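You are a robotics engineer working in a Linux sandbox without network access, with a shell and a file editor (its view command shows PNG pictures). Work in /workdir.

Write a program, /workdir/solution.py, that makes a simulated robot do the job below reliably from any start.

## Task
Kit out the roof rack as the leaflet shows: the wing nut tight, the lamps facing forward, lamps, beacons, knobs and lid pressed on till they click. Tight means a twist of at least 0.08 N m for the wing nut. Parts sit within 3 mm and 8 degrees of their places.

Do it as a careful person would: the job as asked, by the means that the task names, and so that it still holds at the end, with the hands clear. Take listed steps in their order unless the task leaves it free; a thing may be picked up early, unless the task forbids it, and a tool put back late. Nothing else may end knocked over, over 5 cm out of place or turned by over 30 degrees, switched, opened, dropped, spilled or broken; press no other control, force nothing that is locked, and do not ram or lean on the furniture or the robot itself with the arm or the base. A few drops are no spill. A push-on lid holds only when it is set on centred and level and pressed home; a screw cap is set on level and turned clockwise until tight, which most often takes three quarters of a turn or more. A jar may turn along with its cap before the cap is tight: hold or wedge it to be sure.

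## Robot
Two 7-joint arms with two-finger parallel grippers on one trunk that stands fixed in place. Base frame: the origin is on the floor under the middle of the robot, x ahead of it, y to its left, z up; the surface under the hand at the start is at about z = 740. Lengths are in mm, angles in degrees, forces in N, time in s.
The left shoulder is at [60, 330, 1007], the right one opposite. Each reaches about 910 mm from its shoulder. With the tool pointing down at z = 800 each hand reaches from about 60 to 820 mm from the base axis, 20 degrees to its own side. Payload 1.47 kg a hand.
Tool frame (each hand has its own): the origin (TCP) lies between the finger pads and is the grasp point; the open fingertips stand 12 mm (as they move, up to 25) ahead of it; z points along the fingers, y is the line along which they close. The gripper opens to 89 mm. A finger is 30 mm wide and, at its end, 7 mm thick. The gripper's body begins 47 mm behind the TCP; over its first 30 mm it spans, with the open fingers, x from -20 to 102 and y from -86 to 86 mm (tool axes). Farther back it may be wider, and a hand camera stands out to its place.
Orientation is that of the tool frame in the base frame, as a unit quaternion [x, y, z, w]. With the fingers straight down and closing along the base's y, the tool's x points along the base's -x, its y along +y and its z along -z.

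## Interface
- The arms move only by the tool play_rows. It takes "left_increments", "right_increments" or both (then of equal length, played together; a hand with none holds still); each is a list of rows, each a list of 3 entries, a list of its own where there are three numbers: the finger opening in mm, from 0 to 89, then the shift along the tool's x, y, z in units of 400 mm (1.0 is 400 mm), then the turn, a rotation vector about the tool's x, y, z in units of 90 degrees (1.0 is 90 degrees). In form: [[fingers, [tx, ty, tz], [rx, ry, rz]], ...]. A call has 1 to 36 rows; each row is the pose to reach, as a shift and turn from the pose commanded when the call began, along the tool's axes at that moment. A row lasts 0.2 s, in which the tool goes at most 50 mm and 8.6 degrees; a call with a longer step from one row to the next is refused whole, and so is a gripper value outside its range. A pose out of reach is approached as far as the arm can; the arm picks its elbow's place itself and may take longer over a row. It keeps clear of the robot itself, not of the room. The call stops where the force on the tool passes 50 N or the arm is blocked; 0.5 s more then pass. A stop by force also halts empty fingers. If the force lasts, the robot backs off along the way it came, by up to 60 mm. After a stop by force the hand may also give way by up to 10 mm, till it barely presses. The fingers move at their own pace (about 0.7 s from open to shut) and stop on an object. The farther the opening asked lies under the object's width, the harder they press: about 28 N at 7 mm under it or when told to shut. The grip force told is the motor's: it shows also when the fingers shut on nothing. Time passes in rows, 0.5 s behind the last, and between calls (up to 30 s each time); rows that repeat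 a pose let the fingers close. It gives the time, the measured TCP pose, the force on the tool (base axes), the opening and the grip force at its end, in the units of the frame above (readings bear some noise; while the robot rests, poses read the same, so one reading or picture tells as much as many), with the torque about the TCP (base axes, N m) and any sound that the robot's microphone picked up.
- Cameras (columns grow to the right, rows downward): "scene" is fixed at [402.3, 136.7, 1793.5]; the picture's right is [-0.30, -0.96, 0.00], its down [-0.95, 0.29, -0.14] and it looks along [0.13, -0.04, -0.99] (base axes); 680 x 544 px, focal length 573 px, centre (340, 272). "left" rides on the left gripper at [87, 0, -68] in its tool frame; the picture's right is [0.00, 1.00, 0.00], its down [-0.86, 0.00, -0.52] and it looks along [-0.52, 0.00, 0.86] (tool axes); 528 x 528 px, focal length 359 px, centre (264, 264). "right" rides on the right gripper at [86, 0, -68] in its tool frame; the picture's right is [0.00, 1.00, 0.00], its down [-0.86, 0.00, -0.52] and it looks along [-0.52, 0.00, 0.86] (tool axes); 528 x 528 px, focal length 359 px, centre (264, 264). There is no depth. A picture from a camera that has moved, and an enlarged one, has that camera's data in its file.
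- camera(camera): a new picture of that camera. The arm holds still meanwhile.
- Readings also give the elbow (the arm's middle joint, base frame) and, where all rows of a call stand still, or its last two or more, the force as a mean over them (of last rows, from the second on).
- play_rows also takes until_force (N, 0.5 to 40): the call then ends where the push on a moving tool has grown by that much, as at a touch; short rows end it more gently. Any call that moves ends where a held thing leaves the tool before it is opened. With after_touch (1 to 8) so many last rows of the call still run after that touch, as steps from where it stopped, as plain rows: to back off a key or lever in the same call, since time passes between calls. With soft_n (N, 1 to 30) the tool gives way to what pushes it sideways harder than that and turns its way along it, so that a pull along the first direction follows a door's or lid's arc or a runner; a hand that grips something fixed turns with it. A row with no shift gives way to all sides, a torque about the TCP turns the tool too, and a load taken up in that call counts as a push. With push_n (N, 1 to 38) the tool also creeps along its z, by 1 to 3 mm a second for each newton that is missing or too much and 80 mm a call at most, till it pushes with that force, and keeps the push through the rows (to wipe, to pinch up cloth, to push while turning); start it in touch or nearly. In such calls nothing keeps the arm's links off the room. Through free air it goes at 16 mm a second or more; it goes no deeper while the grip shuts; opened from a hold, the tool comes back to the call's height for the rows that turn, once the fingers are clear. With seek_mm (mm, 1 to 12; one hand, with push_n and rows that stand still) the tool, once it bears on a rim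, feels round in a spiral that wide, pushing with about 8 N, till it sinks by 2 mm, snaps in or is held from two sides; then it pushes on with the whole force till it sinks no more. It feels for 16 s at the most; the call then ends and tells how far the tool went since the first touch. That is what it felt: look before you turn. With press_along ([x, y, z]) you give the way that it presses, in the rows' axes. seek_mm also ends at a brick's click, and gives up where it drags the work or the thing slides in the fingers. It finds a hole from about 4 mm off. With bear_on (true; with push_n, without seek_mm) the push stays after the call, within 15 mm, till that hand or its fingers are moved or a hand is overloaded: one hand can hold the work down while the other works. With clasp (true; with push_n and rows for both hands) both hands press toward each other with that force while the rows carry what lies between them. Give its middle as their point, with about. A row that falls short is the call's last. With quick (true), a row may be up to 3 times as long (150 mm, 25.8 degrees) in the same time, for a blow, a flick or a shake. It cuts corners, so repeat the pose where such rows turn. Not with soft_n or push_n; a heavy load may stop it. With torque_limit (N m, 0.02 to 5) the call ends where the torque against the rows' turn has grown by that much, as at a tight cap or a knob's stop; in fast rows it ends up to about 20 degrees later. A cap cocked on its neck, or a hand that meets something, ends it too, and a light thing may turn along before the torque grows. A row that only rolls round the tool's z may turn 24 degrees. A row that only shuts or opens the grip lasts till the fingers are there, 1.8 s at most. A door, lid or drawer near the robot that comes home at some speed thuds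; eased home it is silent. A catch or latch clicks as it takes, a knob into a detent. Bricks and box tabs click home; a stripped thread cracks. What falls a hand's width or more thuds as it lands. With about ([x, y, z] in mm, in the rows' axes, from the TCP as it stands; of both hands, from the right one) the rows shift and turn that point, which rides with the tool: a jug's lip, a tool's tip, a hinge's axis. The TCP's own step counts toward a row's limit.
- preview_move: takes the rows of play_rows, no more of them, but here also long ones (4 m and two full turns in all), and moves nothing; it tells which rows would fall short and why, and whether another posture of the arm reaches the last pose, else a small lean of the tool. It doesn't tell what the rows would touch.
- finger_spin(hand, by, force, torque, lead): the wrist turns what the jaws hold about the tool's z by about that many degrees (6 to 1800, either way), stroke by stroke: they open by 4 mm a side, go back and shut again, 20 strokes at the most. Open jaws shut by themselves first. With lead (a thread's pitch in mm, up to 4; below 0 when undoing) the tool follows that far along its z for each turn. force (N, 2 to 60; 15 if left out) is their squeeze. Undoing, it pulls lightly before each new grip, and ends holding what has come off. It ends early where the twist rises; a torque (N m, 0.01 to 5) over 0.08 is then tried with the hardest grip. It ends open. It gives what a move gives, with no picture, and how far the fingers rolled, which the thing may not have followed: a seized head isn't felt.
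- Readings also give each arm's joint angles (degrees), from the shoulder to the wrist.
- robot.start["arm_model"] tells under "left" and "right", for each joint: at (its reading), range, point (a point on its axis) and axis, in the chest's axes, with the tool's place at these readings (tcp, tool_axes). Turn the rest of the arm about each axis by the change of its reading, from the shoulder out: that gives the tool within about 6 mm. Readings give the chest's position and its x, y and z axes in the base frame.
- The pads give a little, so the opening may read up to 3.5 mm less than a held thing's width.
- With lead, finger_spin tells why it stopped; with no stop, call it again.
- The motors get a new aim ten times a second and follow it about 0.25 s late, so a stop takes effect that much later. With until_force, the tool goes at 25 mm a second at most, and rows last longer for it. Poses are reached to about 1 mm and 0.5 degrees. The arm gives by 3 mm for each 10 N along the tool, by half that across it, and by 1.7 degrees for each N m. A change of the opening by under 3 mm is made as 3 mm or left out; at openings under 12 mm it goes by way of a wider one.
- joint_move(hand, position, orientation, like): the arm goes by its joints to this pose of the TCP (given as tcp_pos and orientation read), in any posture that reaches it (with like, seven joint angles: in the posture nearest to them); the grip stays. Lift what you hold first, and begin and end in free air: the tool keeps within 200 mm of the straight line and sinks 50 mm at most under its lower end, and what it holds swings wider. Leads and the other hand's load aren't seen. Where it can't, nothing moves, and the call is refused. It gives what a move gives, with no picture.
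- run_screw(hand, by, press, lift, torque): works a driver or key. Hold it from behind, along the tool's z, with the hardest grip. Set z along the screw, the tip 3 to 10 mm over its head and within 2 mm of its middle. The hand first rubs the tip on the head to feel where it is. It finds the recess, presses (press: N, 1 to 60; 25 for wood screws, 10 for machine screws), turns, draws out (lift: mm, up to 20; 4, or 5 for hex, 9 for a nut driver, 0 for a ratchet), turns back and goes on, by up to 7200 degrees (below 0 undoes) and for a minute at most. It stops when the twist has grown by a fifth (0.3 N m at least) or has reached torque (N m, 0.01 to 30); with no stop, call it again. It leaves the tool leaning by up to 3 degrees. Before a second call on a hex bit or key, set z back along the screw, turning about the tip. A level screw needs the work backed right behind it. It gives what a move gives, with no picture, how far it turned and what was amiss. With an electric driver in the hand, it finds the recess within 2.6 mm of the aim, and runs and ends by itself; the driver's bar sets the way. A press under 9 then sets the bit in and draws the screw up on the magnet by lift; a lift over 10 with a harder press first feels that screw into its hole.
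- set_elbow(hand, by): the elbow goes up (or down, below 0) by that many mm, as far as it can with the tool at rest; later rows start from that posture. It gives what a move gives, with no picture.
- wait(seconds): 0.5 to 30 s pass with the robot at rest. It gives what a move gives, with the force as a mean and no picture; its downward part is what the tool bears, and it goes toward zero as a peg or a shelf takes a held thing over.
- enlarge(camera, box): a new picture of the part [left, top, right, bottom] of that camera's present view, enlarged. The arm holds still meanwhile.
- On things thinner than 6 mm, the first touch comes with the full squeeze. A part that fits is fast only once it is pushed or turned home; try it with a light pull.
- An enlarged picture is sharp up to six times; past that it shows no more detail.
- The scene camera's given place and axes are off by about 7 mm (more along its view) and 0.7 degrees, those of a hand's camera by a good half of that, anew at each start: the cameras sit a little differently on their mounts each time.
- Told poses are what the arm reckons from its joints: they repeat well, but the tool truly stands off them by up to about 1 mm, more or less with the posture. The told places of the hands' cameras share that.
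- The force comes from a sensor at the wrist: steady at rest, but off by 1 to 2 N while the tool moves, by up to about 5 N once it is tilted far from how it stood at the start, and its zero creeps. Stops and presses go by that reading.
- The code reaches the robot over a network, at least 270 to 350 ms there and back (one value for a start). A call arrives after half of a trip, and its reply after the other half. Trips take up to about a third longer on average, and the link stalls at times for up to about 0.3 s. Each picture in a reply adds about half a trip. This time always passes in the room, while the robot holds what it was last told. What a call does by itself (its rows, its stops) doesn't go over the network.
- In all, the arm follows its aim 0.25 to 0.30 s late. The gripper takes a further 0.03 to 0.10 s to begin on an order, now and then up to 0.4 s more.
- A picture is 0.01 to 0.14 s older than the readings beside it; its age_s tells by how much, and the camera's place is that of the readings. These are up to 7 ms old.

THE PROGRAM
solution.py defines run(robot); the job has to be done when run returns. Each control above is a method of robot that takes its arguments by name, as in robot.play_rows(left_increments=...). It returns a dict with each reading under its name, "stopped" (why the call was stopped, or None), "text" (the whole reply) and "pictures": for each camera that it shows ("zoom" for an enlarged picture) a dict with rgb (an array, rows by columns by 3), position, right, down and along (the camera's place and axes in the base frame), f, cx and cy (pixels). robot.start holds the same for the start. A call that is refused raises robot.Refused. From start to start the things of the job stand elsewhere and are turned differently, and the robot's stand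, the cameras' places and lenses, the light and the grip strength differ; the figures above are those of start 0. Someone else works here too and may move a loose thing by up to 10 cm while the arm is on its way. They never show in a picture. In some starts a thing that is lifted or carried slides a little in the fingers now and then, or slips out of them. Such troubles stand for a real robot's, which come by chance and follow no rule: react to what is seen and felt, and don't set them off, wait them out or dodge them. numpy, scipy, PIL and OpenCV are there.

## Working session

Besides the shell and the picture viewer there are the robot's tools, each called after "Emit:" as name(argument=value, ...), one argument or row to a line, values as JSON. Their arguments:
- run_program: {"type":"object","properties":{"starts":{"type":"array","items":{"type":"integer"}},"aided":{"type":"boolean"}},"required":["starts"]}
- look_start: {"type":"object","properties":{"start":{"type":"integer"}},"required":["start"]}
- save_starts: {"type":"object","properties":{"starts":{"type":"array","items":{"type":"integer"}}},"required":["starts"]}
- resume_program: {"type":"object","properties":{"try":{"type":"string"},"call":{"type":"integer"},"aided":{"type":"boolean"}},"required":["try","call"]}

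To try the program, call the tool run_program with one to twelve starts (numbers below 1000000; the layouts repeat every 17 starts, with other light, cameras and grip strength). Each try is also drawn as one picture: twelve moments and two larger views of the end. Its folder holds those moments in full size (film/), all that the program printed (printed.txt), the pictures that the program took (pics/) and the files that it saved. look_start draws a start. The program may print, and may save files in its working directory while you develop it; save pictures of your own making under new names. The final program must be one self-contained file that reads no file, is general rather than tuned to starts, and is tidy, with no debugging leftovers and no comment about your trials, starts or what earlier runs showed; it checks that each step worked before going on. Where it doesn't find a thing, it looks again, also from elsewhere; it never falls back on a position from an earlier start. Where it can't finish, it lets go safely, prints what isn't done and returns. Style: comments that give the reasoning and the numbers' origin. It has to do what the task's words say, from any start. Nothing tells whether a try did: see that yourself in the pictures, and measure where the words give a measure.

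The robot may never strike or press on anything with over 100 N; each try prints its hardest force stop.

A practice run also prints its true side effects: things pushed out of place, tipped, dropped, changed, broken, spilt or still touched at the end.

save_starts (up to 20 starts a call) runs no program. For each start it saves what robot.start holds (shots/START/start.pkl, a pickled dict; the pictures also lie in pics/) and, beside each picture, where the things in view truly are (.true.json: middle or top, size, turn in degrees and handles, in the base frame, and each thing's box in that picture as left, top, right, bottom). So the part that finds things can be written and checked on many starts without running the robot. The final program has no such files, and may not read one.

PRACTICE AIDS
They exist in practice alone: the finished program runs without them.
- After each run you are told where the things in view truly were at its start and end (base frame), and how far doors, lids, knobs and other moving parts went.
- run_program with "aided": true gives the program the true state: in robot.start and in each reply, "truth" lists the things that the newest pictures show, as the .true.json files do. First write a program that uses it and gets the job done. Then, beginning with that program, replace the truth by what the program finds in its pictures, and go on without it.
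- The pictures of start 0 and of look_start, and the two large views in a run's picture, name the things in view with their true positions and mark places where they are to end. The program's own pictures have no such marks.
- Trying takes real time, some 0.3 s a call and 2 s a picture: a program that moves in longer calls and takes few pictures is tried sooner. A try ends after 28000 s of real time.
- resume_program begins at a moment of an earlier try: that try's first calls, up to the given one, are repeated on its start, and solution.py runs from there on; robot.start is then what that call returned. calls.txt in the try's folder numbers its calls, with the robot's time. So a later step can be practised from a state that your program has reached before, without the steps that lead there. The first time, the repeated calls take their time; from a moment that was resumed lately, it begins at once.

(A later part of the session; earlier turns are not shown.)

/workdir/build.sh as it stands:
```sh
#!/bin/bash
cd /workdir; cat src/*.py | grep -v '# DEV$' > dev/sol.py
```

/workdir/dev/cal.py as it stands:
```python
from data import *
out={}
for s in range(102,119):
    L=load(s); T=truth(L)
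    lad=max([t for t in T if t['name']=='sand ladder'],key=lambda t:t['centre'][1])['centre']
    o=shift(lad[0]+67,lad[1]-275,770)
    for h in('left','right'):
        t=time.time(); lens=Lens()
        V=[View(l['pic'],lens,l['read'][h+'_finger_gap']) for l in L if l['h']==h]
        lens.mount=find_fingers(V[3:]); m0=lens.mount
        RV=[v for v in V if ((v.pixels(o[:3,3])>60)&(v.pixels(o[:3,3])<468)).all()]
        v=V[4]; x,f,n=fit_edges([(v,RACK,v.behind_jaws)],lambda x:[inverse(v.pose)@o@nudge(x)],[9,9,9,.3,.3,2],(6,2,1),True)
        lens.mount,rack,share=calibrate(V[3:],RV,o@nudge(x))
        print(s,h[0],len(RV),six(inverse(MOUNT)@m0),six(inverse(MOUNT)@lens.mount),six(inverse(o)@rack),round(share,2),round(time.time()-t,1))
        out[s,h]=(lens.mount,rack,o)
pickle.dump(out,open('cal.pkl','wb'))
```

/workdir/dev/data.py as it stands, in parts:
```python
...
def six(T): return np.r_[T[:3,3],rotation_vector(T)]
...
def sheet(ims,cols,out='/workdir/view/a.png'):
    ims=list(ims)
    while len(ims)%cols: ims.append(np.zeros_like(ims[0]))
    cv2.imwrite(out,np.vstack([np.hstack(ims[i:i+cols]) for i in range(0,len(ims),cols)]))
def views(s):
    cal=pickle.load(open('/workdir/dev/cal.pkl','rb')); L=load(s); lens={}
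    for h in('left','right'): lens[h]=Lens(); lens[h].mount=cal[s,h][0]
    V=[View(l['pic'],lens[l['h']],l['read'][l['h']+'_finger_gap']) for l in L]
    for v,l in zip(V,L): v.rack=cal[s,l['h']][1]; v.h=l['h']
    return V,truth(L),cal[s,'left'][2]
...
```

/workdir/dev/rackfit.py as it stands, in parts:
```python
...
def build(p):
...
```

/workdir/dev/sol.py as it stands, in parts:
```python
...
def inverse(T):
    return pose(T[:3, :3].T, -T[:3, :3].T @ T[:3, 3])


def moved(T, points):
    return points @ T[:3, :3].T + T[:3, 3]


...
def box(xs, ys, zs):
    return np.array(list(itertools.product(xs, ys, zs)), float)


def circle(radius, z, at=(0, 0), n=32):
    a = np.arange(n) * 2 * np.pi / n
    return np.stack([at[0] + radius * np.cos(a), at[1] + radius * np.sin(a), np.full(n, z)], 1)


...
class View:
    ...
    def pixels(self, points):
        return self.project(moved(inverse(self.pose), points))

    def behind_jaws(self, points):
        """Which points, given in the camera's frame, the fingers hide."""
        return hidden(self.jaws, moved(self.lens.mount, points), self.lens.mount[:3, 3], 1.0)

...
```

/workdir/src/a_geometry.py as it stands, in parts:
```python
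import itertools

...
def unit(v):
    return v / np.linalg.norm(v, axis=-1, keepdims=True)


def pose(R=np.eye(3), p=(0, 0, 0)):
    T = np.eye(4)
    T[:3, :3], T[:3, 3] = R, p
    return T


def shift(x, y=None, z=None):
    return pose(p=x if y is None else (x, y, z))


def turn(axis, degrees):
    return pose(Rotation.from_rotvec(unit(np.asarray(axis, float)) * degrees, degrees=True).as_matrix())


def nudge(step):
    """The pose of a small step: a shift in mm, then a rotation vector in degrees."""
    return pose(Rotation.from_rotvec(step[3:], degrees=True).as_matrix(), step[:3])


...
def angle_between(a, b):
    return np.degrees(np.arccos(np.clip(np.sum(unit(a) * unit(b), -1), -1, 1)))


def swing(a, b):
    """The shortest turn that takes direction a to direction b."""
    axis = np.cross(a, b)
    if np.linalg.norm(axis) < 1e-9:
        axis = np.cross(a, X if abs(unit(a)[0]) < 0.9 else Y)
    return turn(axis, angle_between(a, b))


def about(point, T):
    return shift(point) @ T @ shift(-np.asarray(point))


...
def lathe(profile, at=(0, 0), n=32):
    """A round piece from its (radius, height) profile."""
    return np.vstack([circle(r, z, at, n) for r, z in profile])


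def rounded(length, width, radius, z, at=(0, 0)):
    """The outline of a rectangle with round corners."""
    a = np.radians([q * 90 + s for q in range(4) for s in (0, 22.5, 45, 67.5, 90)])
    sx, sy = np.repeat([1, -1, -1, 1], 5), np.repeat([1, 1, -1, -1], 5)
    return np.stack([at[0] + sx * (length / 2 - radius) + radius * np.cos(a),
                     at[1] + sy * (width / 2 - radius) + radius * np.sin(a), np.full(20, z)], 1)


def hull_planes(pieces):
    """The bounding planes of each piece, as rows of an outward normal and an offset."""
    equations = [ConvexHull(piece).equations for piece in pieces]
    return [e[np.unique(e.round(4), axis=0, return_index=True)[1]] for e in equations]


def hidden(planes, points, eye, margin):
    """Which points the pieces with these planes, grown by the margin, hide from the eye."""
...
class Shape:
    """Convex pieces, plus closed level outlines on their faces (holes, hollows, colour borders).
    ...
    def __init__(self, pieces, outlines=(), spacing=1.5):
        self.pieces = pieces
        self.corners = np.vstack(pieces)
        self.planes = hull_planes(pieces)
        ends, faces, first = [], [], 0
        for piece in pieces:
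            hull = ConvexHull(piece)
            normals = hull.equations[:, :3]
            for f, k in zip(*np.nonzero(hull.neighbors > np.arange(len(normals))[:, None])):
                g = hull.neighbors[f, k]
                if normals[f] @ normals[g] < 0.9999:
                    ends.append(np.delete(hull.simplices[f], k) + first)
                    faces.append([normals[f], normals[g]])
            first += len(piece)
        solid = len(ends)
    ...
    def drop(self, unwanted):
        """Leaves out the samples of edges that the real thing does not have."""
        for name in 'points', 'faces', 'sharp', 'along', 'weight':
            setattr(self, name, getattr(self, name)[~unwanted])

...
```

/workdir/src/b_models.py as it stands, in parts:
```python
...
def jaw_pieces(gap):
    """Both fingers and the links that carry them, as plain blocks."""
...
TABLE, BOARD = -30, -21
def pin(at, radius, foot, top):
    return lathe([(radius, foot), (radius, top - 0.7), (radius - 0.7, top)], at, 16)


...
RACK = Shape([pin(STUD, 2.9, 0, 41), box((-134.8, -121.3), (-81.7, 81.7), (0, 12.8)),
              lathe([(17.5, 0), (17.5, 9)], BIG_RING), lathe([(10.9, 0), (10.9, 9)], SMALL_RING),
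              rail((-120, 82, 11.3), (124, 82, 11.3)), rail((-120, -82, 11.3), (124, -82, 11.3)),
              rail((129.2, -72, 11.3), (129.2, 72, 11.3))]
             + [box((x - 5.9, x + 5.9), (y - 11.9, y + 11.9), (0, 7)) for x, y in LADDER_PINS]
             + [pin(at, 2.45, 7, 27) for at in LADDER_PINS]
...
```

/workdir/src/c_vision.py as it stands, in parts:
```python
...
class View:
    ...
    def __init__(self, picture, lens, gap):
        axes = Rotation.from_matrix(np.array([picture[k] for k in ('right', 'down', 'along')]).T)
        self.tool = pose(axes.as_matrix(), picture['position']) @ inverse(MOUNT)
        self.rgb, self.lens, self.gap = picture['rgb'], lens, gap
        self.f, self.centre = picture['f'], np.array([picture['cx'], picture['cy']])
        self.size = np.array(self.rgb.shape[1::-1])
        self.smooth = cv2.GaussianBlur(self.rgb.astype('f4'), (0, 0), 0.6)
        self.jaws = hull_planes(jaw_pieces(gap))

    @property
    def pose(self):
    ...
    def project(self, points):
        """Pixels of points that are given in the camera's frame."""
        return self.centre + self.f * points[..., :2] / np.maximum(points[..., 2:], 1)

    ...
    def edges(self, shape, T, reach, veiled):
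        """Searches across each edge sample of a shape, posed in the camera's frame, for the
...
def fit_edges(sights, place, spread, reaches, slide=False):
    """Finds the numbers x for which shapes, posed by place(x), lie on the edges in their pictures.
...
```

```bash
cd /workdir/dev; export OMP_NUM_THREADS=1 OPENBLAS_NUM_THREADS=1
cat > col.py <<'EOF'
from data import *
def samp(v,P):
    uv=v.pixels(P); ok=(uv>2).all(1)&(uv<526).all(1)&~v.behind_jaws(moved(inverse(v.pose),P))
    return v.smooth[uv[ok,1].astype(int),uv[ok,0].astype(int)]
def grid(us,vs,z): return box(us,vs,[z])
S={}
for s in range(102,119):
    V,T,o=views(s)
    for h in('left','right'):
        vs=[v for v in V if v.h==h]
        G=np.median(np.vstack([samp(v,moved(v.rack,grid(np.arange(5,105,5),np.arange(-30,70,5),0))) for v in vs]),0)
        B=np.median(np.vstack([samp(v,moved(v.rack,grid(np.arange(-160,150,10),np.r_[np.arange(-290,-100,10),np.arange(100,290,10)],-21))) for v in vs]),0)
        print(s,h[0],G.round(),B.round(),(B/G).round(2),end=' | ' if h=='left' else '\n')
        for v in vs:
            def add(n,c): S.setdefault(n,[]).append((c+4)/(B+4))
            add('board',samp(v,moved(v.rack,grid(np.arange(-160,150,20),np.r_[np.arange(-290,-100,20),np.arange(100,180,20)],-21))))
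            add('table',samp(v,moved(v.rack,grid([-200,175],np.arange(-300,300,10),-30))))
            add('deck',samp(v,moved(v.rack,grid(np.arange(5,105,10),np.arange(-30,70,10),0))))
            add('leftT',samp(v,moved(v.rack,grid(np.arange(-200,200,20),[380,400],-30))))
            add('rightT',samp(v,moved(v.rack,grid(np.arange(-200,200,20),[-380,-400],-30))))
            for t in T:
                n=t['name'].split()[-1]
                if n=='rack': continue
                add(n,samp(v,np.array(t['centre'])+grid([-3,0,3],[-3,0,3],0)))
pickle.dump(S,open('col.pkl','wb'))
ims=[]
for n,c in S.items():
    c=np.log(np.vstack(c)); im=np.zeros((300,300,3),'u1'); im[150]=im[:,150]=60
    for k in(-1,1): im[150+100*k,::4]=im[::4,150+100*k]=90
    a=c[:,0]-c[:,1]; b=c[:,1]-c[:,2]
    col=np.clip(np.exp(c)*[190,160,110],0,255)**.5*16
    for x,y,k in zip(a,b,col): cv2.circle(im,(int(150+100*x),int(150-100*y)),0,k[::-1].tolist(),-1)
    cv2.putText(im,n+' l=%.1f..%.1f'%tuple(np.percentile(c[:,1],[3,97])),(5,15),0,.5,(255,255,255)); ims.append(im)
sheet(ims,5)
EOF
python3 col.py
```

```text
102 l [155. 149. 141.] [176. 136.  82.] [1.14 0.91 0.58] | 102 r [126. 114. 104.] [143. 105.  59.] [1.14 0.92 0.57]
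103 l [132. 126. 121.] [157. 120.  74.] [1.19 0.95 0.61] | 103 r [183. 180. 177.] [209. 167. 108.] [1.14 0.93 0.61]
104 l [129. 120. 112.] [148. 108.  62.] [1.15 0.9  0.55] | 104 r [131. 126. 119.] [150. 116.  69.] [1.14 0.92 0.58]
105 l [112. 104.  96.] [123.  90.  52.] [1.1  0.87 0.54] | 105 r [134. 126. 117.] [152. 117.  70.] [1.14 0.93 0.59]
106 l [134. 124. 116.] [153. 112.  66.] [1.14 0.9  0.57] | 106 r [122. 120. 120.] [138. 110.  70.] [1.13 0.91 0.58]
107 l [139. 129. 118.] [157. 114.  65.] [1.13 0.89 0.55] | 107 r [129. 125. 119.] [138. 108.  64.] [1.07 0.86 0.54]
108 l [137. 130. 123.] [148. 110.  63.] [1.08 0.84 0.51] | 108 r [131. 124. 117.] [148. 113.  68.] [1.13 0.91 0.58]
109 l [113. 114. 109.] [123.  95.  54.] [1.09 0.83 0.5 ] | 109 r [126. 114. 102.] [151. 109.  61.] [1.2  0.96 0.6 ]
110 l [145. 135. 127.] [165. 122.  73.] [1.14 0.91 0.57] | 110 r [142. 133. 126.] [155. 117.  70.] [1.09 0.88 0.55]
111 l [133. 127. 124.] [147. 111.  68.] [1.11 0.87 0.55] | 111 r [147. 139. 137.] [164. 127.  80.] [1.12 0.91 0.58]
112 l [139. 132. 126.] [151. 112.  66.] [1.08 0.85 0.53] | 112 r [133. 129. 122.] [156. 122.  73.] [1.17 0.95 0.6 ]
113 l [140. 131. 120.] [158. 118.  66.] [1.13 0.9  0.55] | 113 r [124. 119. 111.] [138. 106.  60.] [1.11 0.89 0.54]
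114 l [139. 128. 117.] [157. 115.  65.] [1.13 0.89 0.55] | 114 r [127. 122. 114.] [142. 109.  63.] [1.11 0.9  0.55]
115 l [154. 147. 141.] [172. 129.  78.] [1.12 0.88 0.55] | 115 r [139. 133. 126.] [157. 121.  73.] [1.13 0.91 0.58]
116 l [129. 126. 120.] [144. 112.  66.] [1.12 0.89 0.55] | 116 r [133. 126. 113.] [151. 115.  64.] [1.13 0.91 0.56]
117 l [137. 129. 120.] [155. 116.  67.] [1.13 0.9  0.56] | 117 r [136. 131. 125.] [156. 122.  73.] [1.14 0.93 0.59]
118 l [124. 117. 109.] [136. 100.  57.] [1.09 0.86 0.53] | 118 r [130. 121. 112.] [144. 107.  60.] [1.11 0.88 0.54]
```

View /workdir/view/a.png

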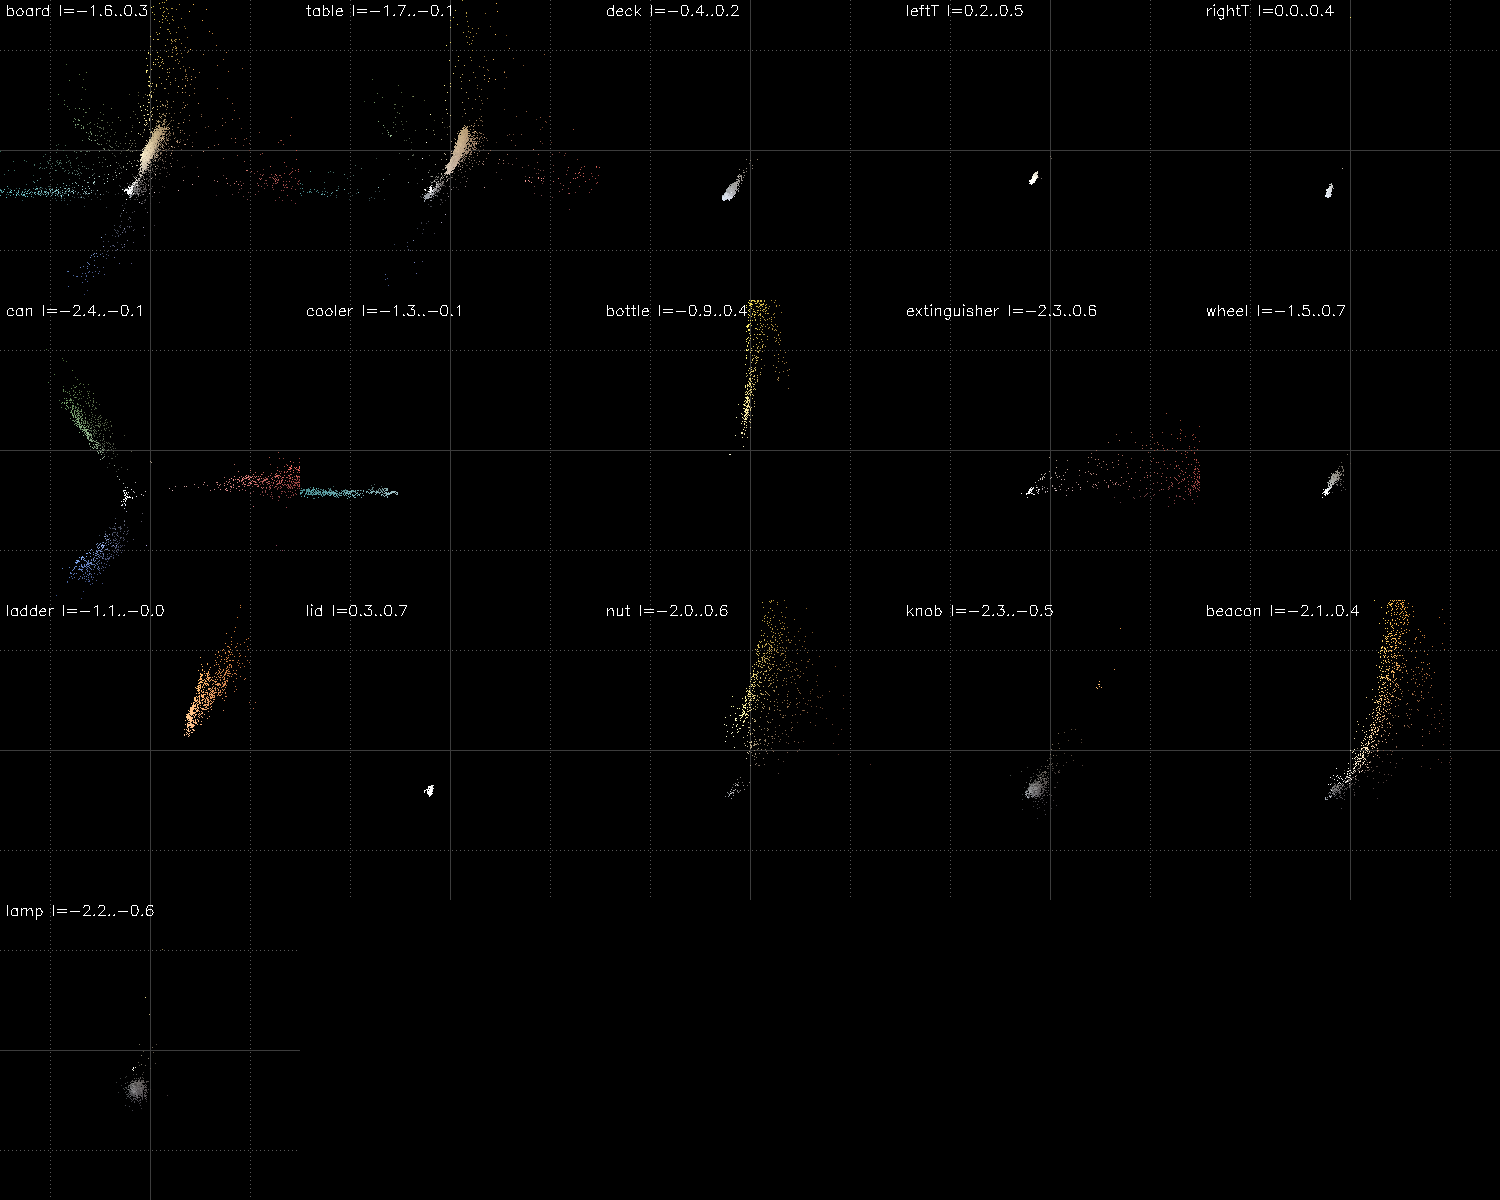

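```bash
cd /workdir && cat >> src/b_models.py <<'EOF'

# The deck, the ladders' two trestles and the five spare pins in the board.
DECK = box((-135, 133), (-85, 85), (BOARD, 0))
FIXTURES = ([box((x - 3.4, x + 3.4), (187, 303), (BOARD, BOARD + 10)) for x in (-45.3, -89)]
            + [pin(at, 2.5, BOARD, BOARD + 9) for at in
               [(-122, -130), (-122, -182), (-122, -232), (-122, -283), (120, 150)]])
BOARD_X, BOARD_Y, TABLE_FRONT, TABLE_SIDE = (-171.5, 157.5), (-304.5, 304.5), -211, 333

# The leaflet on its foot, from the middle of its lower edge. It leans back by 25 to 33 degrees
# and is 420 mm wide; this block holds all of that.
LEAFLET = np.array([(x, y, z) for y in (-222, 222) for x, z in ((-3, 0), (140, 315), (200, 315), (200, 0))], float)


# ---------------------------------------------------------------------------------------------
# The loose parts, measured from pictures. Each stands on z = 0 as it will on the rack.
# ---------------------------------------------------------------------------------------------

class Kind:
    """A kind of part.

    pieces: (colour, corners), the colour that marks the part first. fold: in how many turns about
    its z it looks the same, 0 for any. rests: which of its directions can point up when it lies
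    still. holds: (direction that the fingers close along, in degrees from its x, or None for any;
    the width there; the patch that the pads bear on, as ranges across and up). rock: by how many
    degrees it may lean when it is let go and still fall on its foot, about half its tipping angle."""

    def __init__(self, name, pieces, fold, rests, holds, rock=0, outlines=()):
        self.name, self.fold, self.rests, self.holds, self.rock = name, fold, rests, holds, rock
        self.colours = [colour for colour, _ in pieces]
        self.shape = Shape([corners for _, corners in pieces], outlines, spacing=1.0)
        self.height = self.shape.corners[:, 2].max()


def block(length, width, foot, top, radius):
    """A block with all its edges rounded."""
    steps = [(1, 0), (0.3, 0.3), (0, 1)]
    levels = [(inset, foot + rise * radius) for inset, rise in steps] + [(i, top - r * radius) for i, r in steps]
    return np.vstack([rounded(length - 2 * inset * radius, width - 2 * inset * radius,
                              max(radius * (1 - inset), 0.2), z) for inset, z in levels])


def jerry_can(colour):
    handles = np.array([(x, y, z) for x, z in ((-16, 40), (-13.6, 46.7), (3.1, 46.7), (5.3, 40)) for y in (-6, 6)])
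    can = Kind(colour + ' can', [(colour, block(35, 17, 0, 40.2, 2.5)), (colour, handles),
                                 ('white', lathe([(4.1, 40.2), (4.1, 45.7)], (11.4, 0), 16))],
               1, [Z, Y, -Y, X, -X], [(90, 17, (-14, 14), (3, 37)), (0, 35, (-6, 6), (3, 37))], rock=8)
    # The three thin handles have no outline that a block could match.
    can.shape.drop((can.shape.points[:, 2] > 40.1) & (can.shape.points[:, 0] < 6))
    return can


def lamp_head(profile):
    return moved(shift(0, 0, 21) @ turn(Y, 90), lathe(profile))


WING = np.array([(x, y, z) for x, z in ((5.8, 2.3), (14.9, 6.9), (15.9, 15.7), (9.2, 15.7), (5.1, 8.5))
                 for y in (-2, 2)])

WHEEL = Kind('wheel', [('black', lathe([(43, 0), (43, 30)], n=48)), ('white', lathe([(24.6, 29), (24.6, 30.2)], n=48))],
             0, [Z], [(None, 84, (0, 0), (2, 29))], outlines=[(circle(r, 30.3), Z) for r in (7.2, 3.3)])
NUT = Kind('wing nut', [('yellow', lathe([(7, 0), (7, 8.6)])), ('yellow', WING), ('yellow', WING * [-1, 1, 1])],
           2, [Z, Y, -Z], [(90, 14, (0, 0), (1, 8.5)), (0, 31.8, (0, 0), (11, 15.7))], rock=22,
           outlines=[(circle(4.1, 0), -Z), (circle(3.3, 8.6), Z)])
LADDER = Kind('sand ladder', [('orange', box((-52, 52), (-14.8, 14.8), (0, 6)))],
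              2, [Z], [(90, 30, (-12, 12), (0.5, 6))], outlines=[(circle(3.3, 6, (x, 0), 16), Z) for x in (-36, 36)])
KNOB = Kind('knob', [('black', lathe([(7, 0), (7, 12.3)]))],
            0, [Z, -Z, X], [(None, 14, (0, 0), (0.5, 12))], rock=25, outlines=[(circle(3.6, 0), -Z)])
BEACON = Kind('beacon', [('orange', lathe([(7.5, 9), (7.5, 17), (6, 21), (2.5, 22)])), ('black', lathe([(8, 0), (8, 9)]))],
              0, [Z, X], [(None, 15.5, (0, 0), (1, 17))], rock=18)
COOLER = Kind('cooler', [('teal', np.vstack([rounded(54, 36, 4, z) for z in (1, 26)]))],
              2, [Z, -Z, X, Y], [(90, 36, (-22, 22), (3, 26)), (0, 54, (-13, 13), (3, 26))], rock=15,
              outlines=[(rounded(47.8, 29.8, 0.3, 26), Z)])
LID = Kind('lid', [('white', np.vstack([rounded(55, 37, 2.7, z) for z in (6, 11.2)])),
                   ('white', box((-23.5, 23.5), (-14.5, 14.5), (0, 6)))],
           2, [Z, -Z], [(90, 37, (-22, 22), (6.5, 11)), (0, 55, (-13, 13), (6.5, 11))])
EXTINGUISHER = Kind('extinguisher', [('red', lathe([(7.6, 25.3), (7.6, 31.5), (2.7, 38)])),
                                     ('red', lathe([(7.6, 0.5), (7.6, 14.3)])),
                                     ('white', lathe([(7.6, 14.3), (7.6, 25.3)])),
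                                     ('white', lathe([(2.6, 38), (2.6, 42.8)], n=16)),
                                     ('black', box((-3, 7), (-1.5, 1.5), (42.8, 45.2)))],
                    1, [Z, X, -X, Y, -Y], [(None, 15, (0, 0), (2, 31))], rock=7)
BOTTLE = Kind('gas bottle', [('yellow', lathe([(14, 0.5), (14, 30.7), (11, 37.5), (7, 40)])),
                             ('yellow', lathe([(8, 40), (8, 47)]))],
              0, [Z, X], [(None, 27.5, (0, 0), (2, 30))], rock=14, outlines=[(circle(5.4, 47), Z)])
CANS = [jerry_can(colour) for colour in ('red', 'green', 'blue')]
# The lamp's lens looks along its -x.
LAMP = Kind('lamp', [('black', lamp_head([(11.1, -7.7), (10, 4), (5, 8.1)])), ('black', lathe([(6, 0), (6, 10.1)])),
                     ('white', lamp_head([(9.5, -7.9), (9.5, -7.5)]))],
            1, [X, Z, -X, Y, -Y], [(90, 21.5, (-7.5, 4), (21, 21)), (0, 16, (-4, 4), (17, 25))], rock=6)

# What the kit holds, the big and plainly coloured things first: that is the order of searching.
KIT = ([WHEEL, COOLER, LID, LADDER, LADDER] + CANS
       + [BOTTLE, EXTINGUISHER, BEACON, BEACON, NUT] + [LAMP] * 4 + [KNOB] * 2)
EOF
cat > src/d_scene.py <<'EOF'


# ---------------------------------------------------------------------------------------------
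# The scene: where the rack, the leaflet and the parts are, and how high everything stands.
# ---------------------------------------------------------------------------------------------

class Part:
    def __init__(self, kind):
        self.kind = kind
        self.pose = None     # None while it is not known, or in a hand
        self.place = None    # its pose in the rack's frame, once it has been put there

    @property
    def middle(self):
        return moved(self.pose, self.kind.shape.middle)

    def pieces(self):
        return [moved(self.pose, piece) for piece in self.kind.shape.pieces]


class Relief:
    """The height of the topmost surface over each square millimetre round the rack."""
    HALF = 640

    def __init__(self, centre, heights):
        self.centre, self.heights = centre, heights

    def copy(self):
        return Relief(self.centre, self.heights.copy())

    def cells(self, points):
        return np.clip((points[..., :2] - self.centre + self.HALF + 0.5).astype(np.int32), 0, 2 * self.HALF - 1)

    def at(self, points):
        cells = self.cells(points)
        return self.heights[cells[..., 0], cells[..., 1]]

    def add(self, pieces):
        for piece, planes in zip(pieces, hull_planes(pieces)):
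            cells = self.cells(piece)
            low, high = cells.min(0), cells.max(0) + 1
            inside = np.zeros(high - low, 'u1')
            cv2.fillConvexPoly(inside, cv2.convexHull(np.ascontiguousarray((cells - low)[:, ::-1])), 1)
            xy = np.argwhere(inside) + low
            roofs = planes[planes[:, 2] > 0.3]
            tops = -((xy + self.centre - self.HALF) @ roofs[:, :2].T + roofs[:, 3]) / roofs[:, 2]
            top = tops.min(1, initial=piece[:, 2].max())
            self.heights[tuple(xy.T)] = np.maximum(self.heights[tuple(xy.T)], top)
        return self

    def widened(self, radius):
        return Relief(self.centre, cv2.dilate(self.heights, disc(radius)))


def disc(radius):
    n = int(np.ceil(radius))
    return (np.hypot(*np.mgrid[-n:n + 1, -n:n + 1]) <= radius + 0.3).astype('u1')


def colour_scores(rgb):
    """For each colour of the kit, how surely each pixel has it, from -1 to 1.

    rgb is taken relative to the deck's grey. In the log ratios red/green (a) and green/blue (b),
    board and table lie on the line from grey to (0.35, 0.7), in light and shade alike; the
    borders run midway between that line and the colours measured on the parts."""
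    red, light, blue = np.moveaxis(np.log(rgb), -1, 0)
    a, b = red - light, light - blue
    tint, least = np.hypot(a, b), np.minimum
    margins = dict(red=least(a - 0.6, 0.55 * a - b),
                   orange=least(a - 0.5, b - 0.5 * a),
                   yellow=least(b - 0.6 - 0.5 * a, 0.65 - a),
                   green=least(-0.05 - a, b + 0.75 * a),
                   teal=least(-0.25 - a, least(-0.75 * a - b, b - 0.47 * a)),
                   blue=least(-0.2 - b, 0.47 * a - b),
                   black=least(-0.5 - light, np.maximum(0.3 - tint, least(-1.7 - light, 0.55 - tint))),
                   white=least(light + 0.3, 0.22 - tint))
    return {name: np.clip(margin / 0.1, -1, 1).astype('f4') for name, margin in margins.items()}, light


def paint(canvas, outlines, value=1):
    """Fills the convex outline round each set of pixels."""
    for uv in outlines:
        corners = np.clip((uv - 0.5) * 16, -2e5, 2e5).astype(np.int32)
        cv2.fillConvexPoly(canvas, cv2.convexHull(corners), value, shift=4)
    return canvas


def cover(view, pieces, grow=0):
    """The pixels that convex pieces, given in the base frame, take up in a picture."""
    outlines = []
    for piece in pieces:
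        points = moved(inverse(view.pose), piece)
        front, back = points[points[:, 2] > 15], points[points[:, 2] <= 15]
        cuts = [a + (b - a) * (a[2] - 15) / (a[2] - b[2]) for a in front for b in back]
        if len(front):
            outlines.append(view.project(np.vstack([front] + cuts)))
    return cv2.dilate(paint(np.zeros(view.rgb.shape[:2], 'u1'), outlines), disc(grow)) > 0


def plan_view(views, maps, frame, xs, ys, height):
    """Lays the pictures' maps flat on a level plane: their sum there, and how many saw each point."""
    points = moved(frame, np.stack(np.broadcast_arrays(xs[:, None], ys[None], height), -1))
    total, count = 0, 0
    for view, values in zip(views, maps):
        at = (view.pixels(points) - 0.5).astype('f4')
        seen = cv2.remap(values, at, None, cv2.INTER_LINEAR, borderValue=np.nan)
        total, count = total + np.nan_to_num(seen), count + ~np.isnan(seen)
    return total, count


def find_grey_on_wood(views, frame, xs, ys, height, pattern, yaws):
    """Where a pattern of grey (1) and wooden (-1) areas fits best: its pose, and the fit up to 1."""
    maps = []
    for view in views:
        yellowness = np.log((view.smooth[..., 0] + 4) / (view.smooth[..., 2] + 4))
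        # Grey has 0 to 0.2 here, with the cameras' colour casts, and the wood 0.6 to 1.
        greyness = np.clip((0.42 - yellowness) / 0.15, -1, 1)
        maps.append(np.where(cover(view, [moved(view.tool, p) for p in jaw_pieces(view.gap)], 25), np.nan, greyness))
    total, count = plan_view(views, maps, frame, xs, ys, height)
    grey = (total / np.maximum(count, 1)).astype('f4')
    offsets = np.arange(-80, 81) * (xs[1] - xs[0])
    best = -1, None
    for yaw in yaws:
        local = moved(turn(Z, -yaw), np.stack(np.broadcast_arrays(offsets[:, None], offsets[None], 0), -1))
        signs = pattern(local[..., 0], local[..., 1])
        kernel = np.where(signs > 0, 0.5 / np.sum(signs > 0), 0) - np.where(signs < 0, 0.5 / np.sum(signs < 0), 0)
        fit = cv2.filter2D(grey, -1, kernel.astype('f4'), borderType=cv2.BORDER_CONSTANT)
        i, j = np.unravel_index(fit.argmax(), fit.shape)
        if fit[i, j] > best[0]:
            best = fit[i, j], frame @ shift(xs[i], ys[j], height) @ turn(Z, yaw)
    return best[1], best[0]


def find_rack(views, table):
    """The rack is a grey oblong with the wooden board all round it. Returns its pose or None."""
    def pattern(x, y):
        beyond = np.maximum(np.abs(x) - 135, np.abs(y) - 85)
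        return 1 * (beyond < 0) * (beyond > -30) - 1 * (beyond > 6) * (beyond < 36)

    rack, fit = find_grey_on_wood(views, np.eye(4), np.arange(250, 1000, 3.), np.arange(-450, 450, 3.),
                                  table - TABLE, pattern, np.arange(-30, 31, 3))
    return rack if fit > 0.5 else None


def find_leaflet(views, rack):
    """The leaflet's white lower edge meets the brown table behind the board."""
    def pattern(x, y):
        sheet = (x > 0) * (x < 14) * (np.abs(y) < 208)
        return 1 * sheet - 1 * (x > -14) * (x < 10) * (np.abs(y) < 236) * ((x < 0) | (np.abs(y) > 214))

    leaflet, fit = find_grey_on_wood(views, rack, np.arange(150, 320, 3.), np.arange(-330, 330, 3.), TABLE,
                                     pattern, np.arange(-10, 11))
    return leaflet if fit > 0.3 else None


class Scene:
    def __init__(self, rack, leaflet):
        self.rack = rack
        self.table = rack[2, 3] + TABLE
        self.leaflet = [] if leaflet is None else [moved(leaflet, LEAFLET)]
        self.parts = [Part(kind) for kind in KIT]
        self.ground = Relief(rack[:2, 3], np.full((2 * Relief.HALF,) * 2, self.table, 'f4'))
        self.ground.add(self.on_rack([box(BOARD_X, BOARD_Y, (TABLE, BOARD)), DECK] + FIXTURES[:2]))
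        self.fixed = self.ground.copy().add(self.on_rack(RACK.pieces + FIXTURES) + self.leaflet)

    def on_rack(self, pieces):
        return [moved(self.rack, piece) for piece in pieces]

    def others(self, part):
        return [other for other in self.parts if other is not part and other.pose is not None]

    def relief(self, without=None):
        return self.fixed.copy().add([piece for other in self.others(without) for piece in other.pieces()])

    def colours(self, view):
        """The colour scores of a picture, with 0 where the background could pass for a part
        and nan where the fingers or the leaflet's drawings are."""
        if view.scores is None:
            scores, light = colour_scores((view.smooth + 4) / (view.lens.grey + 4))
            edge = (TABLE_SIDE - 4, TABLE_SIDE + 4)
            # The floor before the table and the gaps beside it are dark; the rack and the next tables pale.
            dark = cover(view, self.on_rack([box((-900, TABLE_FRONT + 2), (-900, 900), [TABLE])]
                                            + [box((-300, 600), s * np.array(edge), [TABLE]) for s in (1, -1)]))
            rack = cover(view, self.on_rack([box((-137, 135), (-87, 87), (BOARD, 14))]))
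            pale = cover(view, self.on_rack([box((-900, 900), (s * edge[0], s * 900), [TABLE]) for s in (1, -1)]))
            scores['black'] = np.minimum(scores['black'], np.where(dark, 0, np.where(rack, (-1.2 - light) * 4, 1)))
            scores['white'] = np.minimum(scores['white'], np.where(dark | rack | pale, np.maximum(light - 0.45, 0) * 8, 1))
            scores['black'] = scores['black'].clip(-1)
            blind = cover(view, [moved(view.tool, p) for p in jaw_pieces(view.gap)] + self.leaflet, 3)
            view.scores = {name: np.where(blind, np.nan, score).astype('f4') for name, score in scores.items()}
        return view.scores

    def unclaimed(self, view, part):
        """The scores of a part's colours, with nan where a known other part shows."""
        taken = cover(view, [piece for other in self.others(part) for piece in other.pieces()
                             if other.place is None or part.place is None], 2)
        return {name: np.where(taken, np.nan, self.colours(view)[name]) for name in set(part.kind.colours)}

    def veil(self, view, part):
        """A test of which points, in the camera's frame, the fingers or other parts hide."""
        planes = hull_planes([piece for other in self.others(part) for piece in other.pieces()])
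        return lambda points: view.behind_jaws(points) | hidden(planes, moved(view.pose, points), view.pose[:3, 3], -0.3)

    def search(self, part, views):
        """Looks for a part all over the table. Returns whether it was found."""
        kind = part.kind
        xs, ys = np.arange(TABLE_FRONT - 10, 330, 2.), np.arange(-440, 440, 2.)
        maps = [self.unclaimed(view, part)[kind.colours[0]].clip(0) for view in views]
        heat = 0
        for height in TABLE + 10, BOARD + 14, 10:
            total, count = plan_view(views, maps, self.rack, xs, ys, height)
            heat = np.maximum(heat, cv2.GaussianBlur(total / (count + 0.5), (0, 0), kind.shape.radius / 4))
        best = None
        for _ in range(4):
            i, j = np.unravel_index(heat.argmax(), heat.shape)
            if heat[i, j] < 0.05:
                break
            heat[np.hypot((xs - xs[i])[:, None], ys - ys[j]) < kind.shape.radius + 12] = 0
            found = Finder(self, part, views, moved(self.rack, np.array([xs[i], ys[j], BOARD + 10]))).best()
            if found and (best is None or found.quality > best.quality):
                best = found
            if best and best.quality > SURE:
                break
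        part.pose = best.pose if best and best.quality > LIKELY else None
        return part.pose is not None
EOF
cat > src/e_finder.py <<'EOF'


# ---------------------------------------------------------------------------------------------
# Finding how a part lies: first by its coloured outline, then by its edges.
# ---------------------------------------------------------------------------------------------

# A find's quality is the mean of its colour match and its share of edges found.
LIKELY, SURE = 0.45, 0.65

Find = collections.namedtuple('Find', 'pose quality evidence')


class Window:
    """The colour scores round one spot of a picture, scaled so that the part is 36 pixels long."""
    PART, PLAY = 24, 14

    def __init__(self, view, scores, kind, spot):
        self.view, self.kind, self.to_camera = view, kind, inverse(view.pose)
        spot = moved(self.to_camera, spot)
        # Off the picture's middle, a thing is drawn out by the slant of its ray.
        self.zoom = 18 / (kind.shape.radius * view.f / spot[2] * np.linalg.norm(spot) / spot[2])
        self.origin, self.names = view.project(spot), sorted(scores)
        self.reach = self.PART + self.PLAY + int(200 / kind.shape.radius)
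        offsets = (np.arange(2 * self.reach) + 0.5 - self.reach) / self.zoom
        at = (np.stack(np.meshgrid(offsets, offsets), -1) + self.origin - 0.5).astype('f4')
        stack = np.dstack([scores[name] for name in self.names])
        known = cv2.remap(np.isfinite(stack[..., 0]).astype('f4'), at, None, cv2.INTER_LINEAR)
        stack = cv2.GaussianBlur(np.nan_to_num(stack), (0, 0), max(0.4 / self.zoom, 0.3))
        self.scores = cv2.remap(stack, at, None, cv2.INTER_LINEAR).reshape(at.shape[:2] + (-1,))
        self.known = known
        self.shown = known[self.reach - 14:self.reach + 14, self.reach - 14:self.reach + 14].mean()

    def pixels(self, points):
        return (self.view.project(moved(self.to_camera, points)) - self.origin) * self.zoom

    def draw(self, T):
        """The part's colours as they would show, round its middle."""
        shape, eye = self.kind.shape, moved(inverse(T), self.view.pose[:3, 3])
        uv = self.pixels(moved(T, shape.corners)) - self.pixels(moved(T, shape.middle)) + self.PART
        canvas = np.zeros((2 * self.PART, 2 * self.PART), 'u1')
        for k in np.argsort(-np.linalg.norm(shape.centres - eye, axis=1)):
            paint(canvas, [uv[shape.starts[k]:shape.starts[k + 1]]], self.names.index(self.kind.colours[k]) + 1)
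        return (canvas[..., None] == np.arange(1, len(self.names) + 1)).astype('f4')

    def corner(self, middles):
        """Where the drawing's corner falls when the part's middle is at these points."""
        return np.clip(np.round(self.pixels(middles)).astype(int) + self.reach - self.PART,
                       0, 2 * (self.reach - self.PART))

    def match(self, T):
        """The sums of the scores within the part's outline and in a band round it, and the area seen."""
        drawing = self.draw(T)
        x, y = self.corner(moved(T, self.kind.shape.middle))
        scores, known = (m[y:y + 2 * self.PART, x:x + 2 * self.PART] for m in (self.scores, self.known))
        inside = drawing.sum(2)
        band = cv2.dilate(inside, disc(5)) - cv2.dilate(inside, disc(1))
        spill = np.sum(band * scores[..., self.names.index(self.kind.colours[0])].clip(0))
        return np.array([np.sum(drawing * scores), spill, np.sum(inside * known), np.sum(inside)])


class Finder:
    """Finds a part near a spot in the pictures that show that spot best."""

    def __init__(self, scene, part, views, spot):
        self.scene, self.part, self.kind, self.spot = scene, part, part.kind, spot
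        views = [view for view in views if np.all(np.abs(view.pixels(spot) / view.size - 0.5) < 0.5)]
        windows = [Window(view, scene.unclaimed(view, part), part.kind, spot) for view in views]
        self.windows = sorted((w for w in windows if w.shown > 0.4), key=lambda w: w.zoom / w.shown ** 3)[:3]
        self.sights = [(w.view, self.kind.shape, scene.veil(w.view, part)) for w in self.windows]

    def agreement(self, T):
        """How well the colours bear a pose out, up to 1, and how many pictures' worth of it was seen."""
        inside, spill, seen, whole = sum(window.match(T) for window in self.windows)
        return (inside - spill) / max(seen, 1), seen / max(whole, 1) * len(self.windows)

    def outline_matches(self):
        """The poses whose outlines match best: every way of resting at every yaw, then tilted from
        the best of these, as a part may lie over the board's edge."""
        shape = self.kind.shape
        steps = np.linspace(-1, 1, 25) * (9 + shape.radius * 0.4)
        xy = box(self.spot[0] + steps, self.spot[1] + steps, [0])
        around = self.scene.ground.at(box(self.spot[0] + steps * 2, self.spot[1] + steps * 2, [0]))
        levels = np.unique(np.round(around - self.scene.table)) + self.scene.table
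        feet = np.vstack([xy + level * Z for level in levels])
        # One picture cannot tell the height, so the level right under the part is favoured a little.
        favour = -4 * np.minimum(np.abs(self.scene.ground.at(feet) - feet[:, 2]), 9) / 9

        def place(R):
            rise = -moved(R, shape.corners - shape.middle)[:, 2].min()
            middles, total = feet + rise * Z, favour
            T = shift(middles[len(xy) // 2]) @ R @ shift(-shape.middle)
            for window in self.windows:
                x, y = window.corner(middles).T
                total = total + cv2.matchTemplate(window.scores, window.draw(T), cv2.TM_CCORR)[y, x]
            return total.max(), R, shift(middles[total.argmax()]) @ R @ shift(-shape.middle)

        starts = []
        for rest in self.kind.rests:
            period = 360 if abs(rest[2]) < 1 else 360 // self.kind.fold if self.kind.fold else 1
            tries = [place(turn(Z, yaw) @ swing(rest, Z)) for yaw in range(0, period, 15)]
            starts += [t for k, t in enumerate(tries) if t[0] >= max(tries[k - 1][0], tries[(k + 1) % len(tries)][0])]
        starts.sort(key=lambda t: -t[0])
        poses = []
        for start in starts[:5]:
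            if start[0] < 0.6 * starts[0][0]:
                break
            climbed = start
            for step in 12, 12, 12, 6, 6, 3:
                tries = [place(turn(axis, sign * step) @ climbed[1]) for axis in (X, Y, Z) for sign in (1, -1)]
                climbed = max([climbed] + tries, key=lambda t: t[0])
            poses += [start[2]] + [climbed[2]] * (angle_between(start[1][2, :3], climbed[1][2, :3]) > 5)
        return poses

    def refine(self, T, spread, reaches):
        """Fits a pose to the edges. It turns about its middle; each picture may be off by 0.3 mm."""
        middle = moved(T, self.kind.shape.middle)
        cameras = [w.to_camera for w in self.windows]

        def place(x):
            return [shift(*error, 0) @ camera @ about(middle, nudge(x[:6])) @ T
                    for camera, error in zip(cameras, x[6:].reshape(-1, 2))]

        x, found, sought = fit_edges(self.sights, place, list(spread) + [0.3, 0.3] * len(cameras), reaches)
        T = about(middle, nudge(x[:6])) @ T
        colour, seen = self.agreement(T)
        quality = (colour + found.sum() / max(sought.sum(), 1)) / 2 * min(1, seen / 0.6)
        # Evidence weighs poses against each other: edges found count for one, edges missed against it.
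        return Find(T, quality, found.sum() - 0.45 * sought.sum() + colour * seen * 6 * self.kind.shape.radius)

    def settle(self, found):
        """A part that lies within 6 degrees of a way of resting is taken to lie just so, if the edges agree."""
        up = found.pose[2, :3]
        rests = self.kind.rests + [unit(up * [1, 1, 0] + 1e-6 * X)] * (self.kind.holds[0][0] is None)
        rest = min(rests, key=lambda r: angle_between(r, up))
        if angle_between(rest, up) < 6:
            level = about(moved(found.pose, self.kind.shape.middle), swing(found.pose[:3, :3] @ rest, Z)) @ found.pose
            level = self.refine(level, [1, 1, 1, 0.01, 0.01, 3], (1, 0.6))
            if level.quality > found.quality - 0.03:
                return level
        return found

    def follow(self, T):
        """Corrects a pose that is known to a millimetre or two."""
        return self.settle(self.refine(T, [2, 2, 1.5, 4, 4, 6], (2.5, 1.2, 0.7))) if self.windows else None

    def best(self):
        finds = [self.follow(T) for T in self.outline_matches()] if self.windows else []
        return max(finds, key=lambda found: found.evidence, default=None)
EOF
python3 - <<'EOF'
s=open('/workdir/src/a_geometry.py').read()
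s=s.replace("import itertools","import collections\nimport itertools")
s=s.replace("        self.planes = hull_planes(pieces)\n","        self.planes = hull_planes(pieces)\n        self.starts = np.cumsum([0] + [len(piece) for piece in pieces])\n        self.centres = np.array([piece.mean(0) for piece in pieces])\n")
open('/workdir/src/a_geometry.py','w').write(s)
s=open('/workdir/src/c_vision.py').read()
s=s.replace("        self.jaws = hull_planes(jaw_pieces(gap))\n","        self.jaws = hull_planes(jaw_pieces(gap))\n        self.scores = None\n")
open('/workdir/src/c_vision.py','w').write(s)
EOF
./build.sh; cat > dev/det.py <<'EOF'
from data import *
NAMES={'wheel':'spare wheel','cooler':'model cooler','lid':'cooler lid','sand ladder':'sand ladder','gas bottle':'model gas bottle','extinguisher':'model fire extinguisher','beacon':'beacon','wing nut':'wing nut','lamp':'spot lamp','knob':'ladder knob'}
def scene_of(s):
    V,T,o=views(s)
    for h in('left','right'):
        vs=[v for v in V if v.h==h]; c=[]
        for v in vs:
            P=moved(v.rack,box(np.arange(5,105,5),np.arange(-30,70,5),[0])); uv=v.pixels(P); ok=(uv>2).all(1)&(uv<526).all(1)&~v.behind_jaws(moved(inverse(v.pose),P))
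            c.append(v.smooth[uv[ok,1].astype(int),uv[ok,0].astype(int)])
        vs[0].lens.grey=np.median(np.vstack(c),0)
    rack=o@shift(0,0.5,-0.4)
    return V,T,o,Scene(rack,find_leaflet(V,rack))
if __name__=='__main__':
  for s in map(int,sys.argv[1:]):
    t0=time.time(); V,T,o,sc=scene_of(s)
    r=find_rack(V,740); print(s,'rack',six(inverse(o)@r),'leaflet',moved(inverse(o),sc.leaflet[0])[[0,4]].mean(0))
    out=[]
    for p in sc.parts:
        t=time.time(); ok=sc.search(p,V)
        if not ok: out.append(f'{p.kind.name} MISSING'); continue
        c=[x for x in T if x['name']==NAMES.get(p.kind.name,'model jerry can')]
        x=min(c,key=lambda x:np.linalg.norm(p.middle-x['centre'])) if c else None
        q=Finder(sc,p,V,p.middle).follow(p.pose).quality
        d=np.linalg.norm(p.middle-x['centre']) if x else 999
        tilt=angle_between(p.pose[:3,2],Z)
        bad=(d>2.5 or abs(tilt-x['tilt'])>6) if x else True
        if d>20 and p.kind in(LAMP,): bad=False
        if bad or q<.6: out.append(f"{p.kind.name} d{d:.1f} tilt {tilt:.0f}/{x['tilt'] if x else ''} q{q:.2f}")
    print('  ',round(time.time()-t0),'s',' | '.join(out),flush=True)
    pickle.dump([p.pose for p in sc.parts],open(f'/tmp/det{s}.pkl','wb'))
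EOF
cd dev; export OMP_NUM_THREADS=1 OPENBLAS_NUM_THREADS=1; timeout 500 python3 det.py 102 103
```

```text
102 rack [-4.  2.  0.  0.  0.  0.] leaflet [210.    -5.34 -30.4 ]Traceback (most recent call last):
  File "/workdir/dev/det.py", line 19, in <module>
    t=time.time(); ok=sc.search(p,V)
                      ~~~~~~~~~^^^^^
  File "/workdir/dev/sol.py", line 722, in search
    found = Finder(self, part, views, moved(self.rack, np.array([xs[i], ys[j], BOARD + 10]))).best()
  File "/workdir/dev/sol.py", line 875, in best
    finds = [self.follow(T) for T in self.outline_matches()] if self.windows else []
                                     ~~~~~~~~~~~~~~~~~~~~^^
  File "/workdir/dev/sol.py", line 839, in outline_matches
    poses += [start[2]] + [climbed[2]] * (angle_between(start[1][2, :3], climbed[1][2, :3]) > 5)
                          ~~~~~~~~~~~~~^~~~~~~~~~~~~~~~~~~~~~~~~~~~~~~~~~~~~~~~~~~~~~~~~~~~~~~~~
TypeError: can't multiply sequence by non-int of type 'numpy.bool'
```

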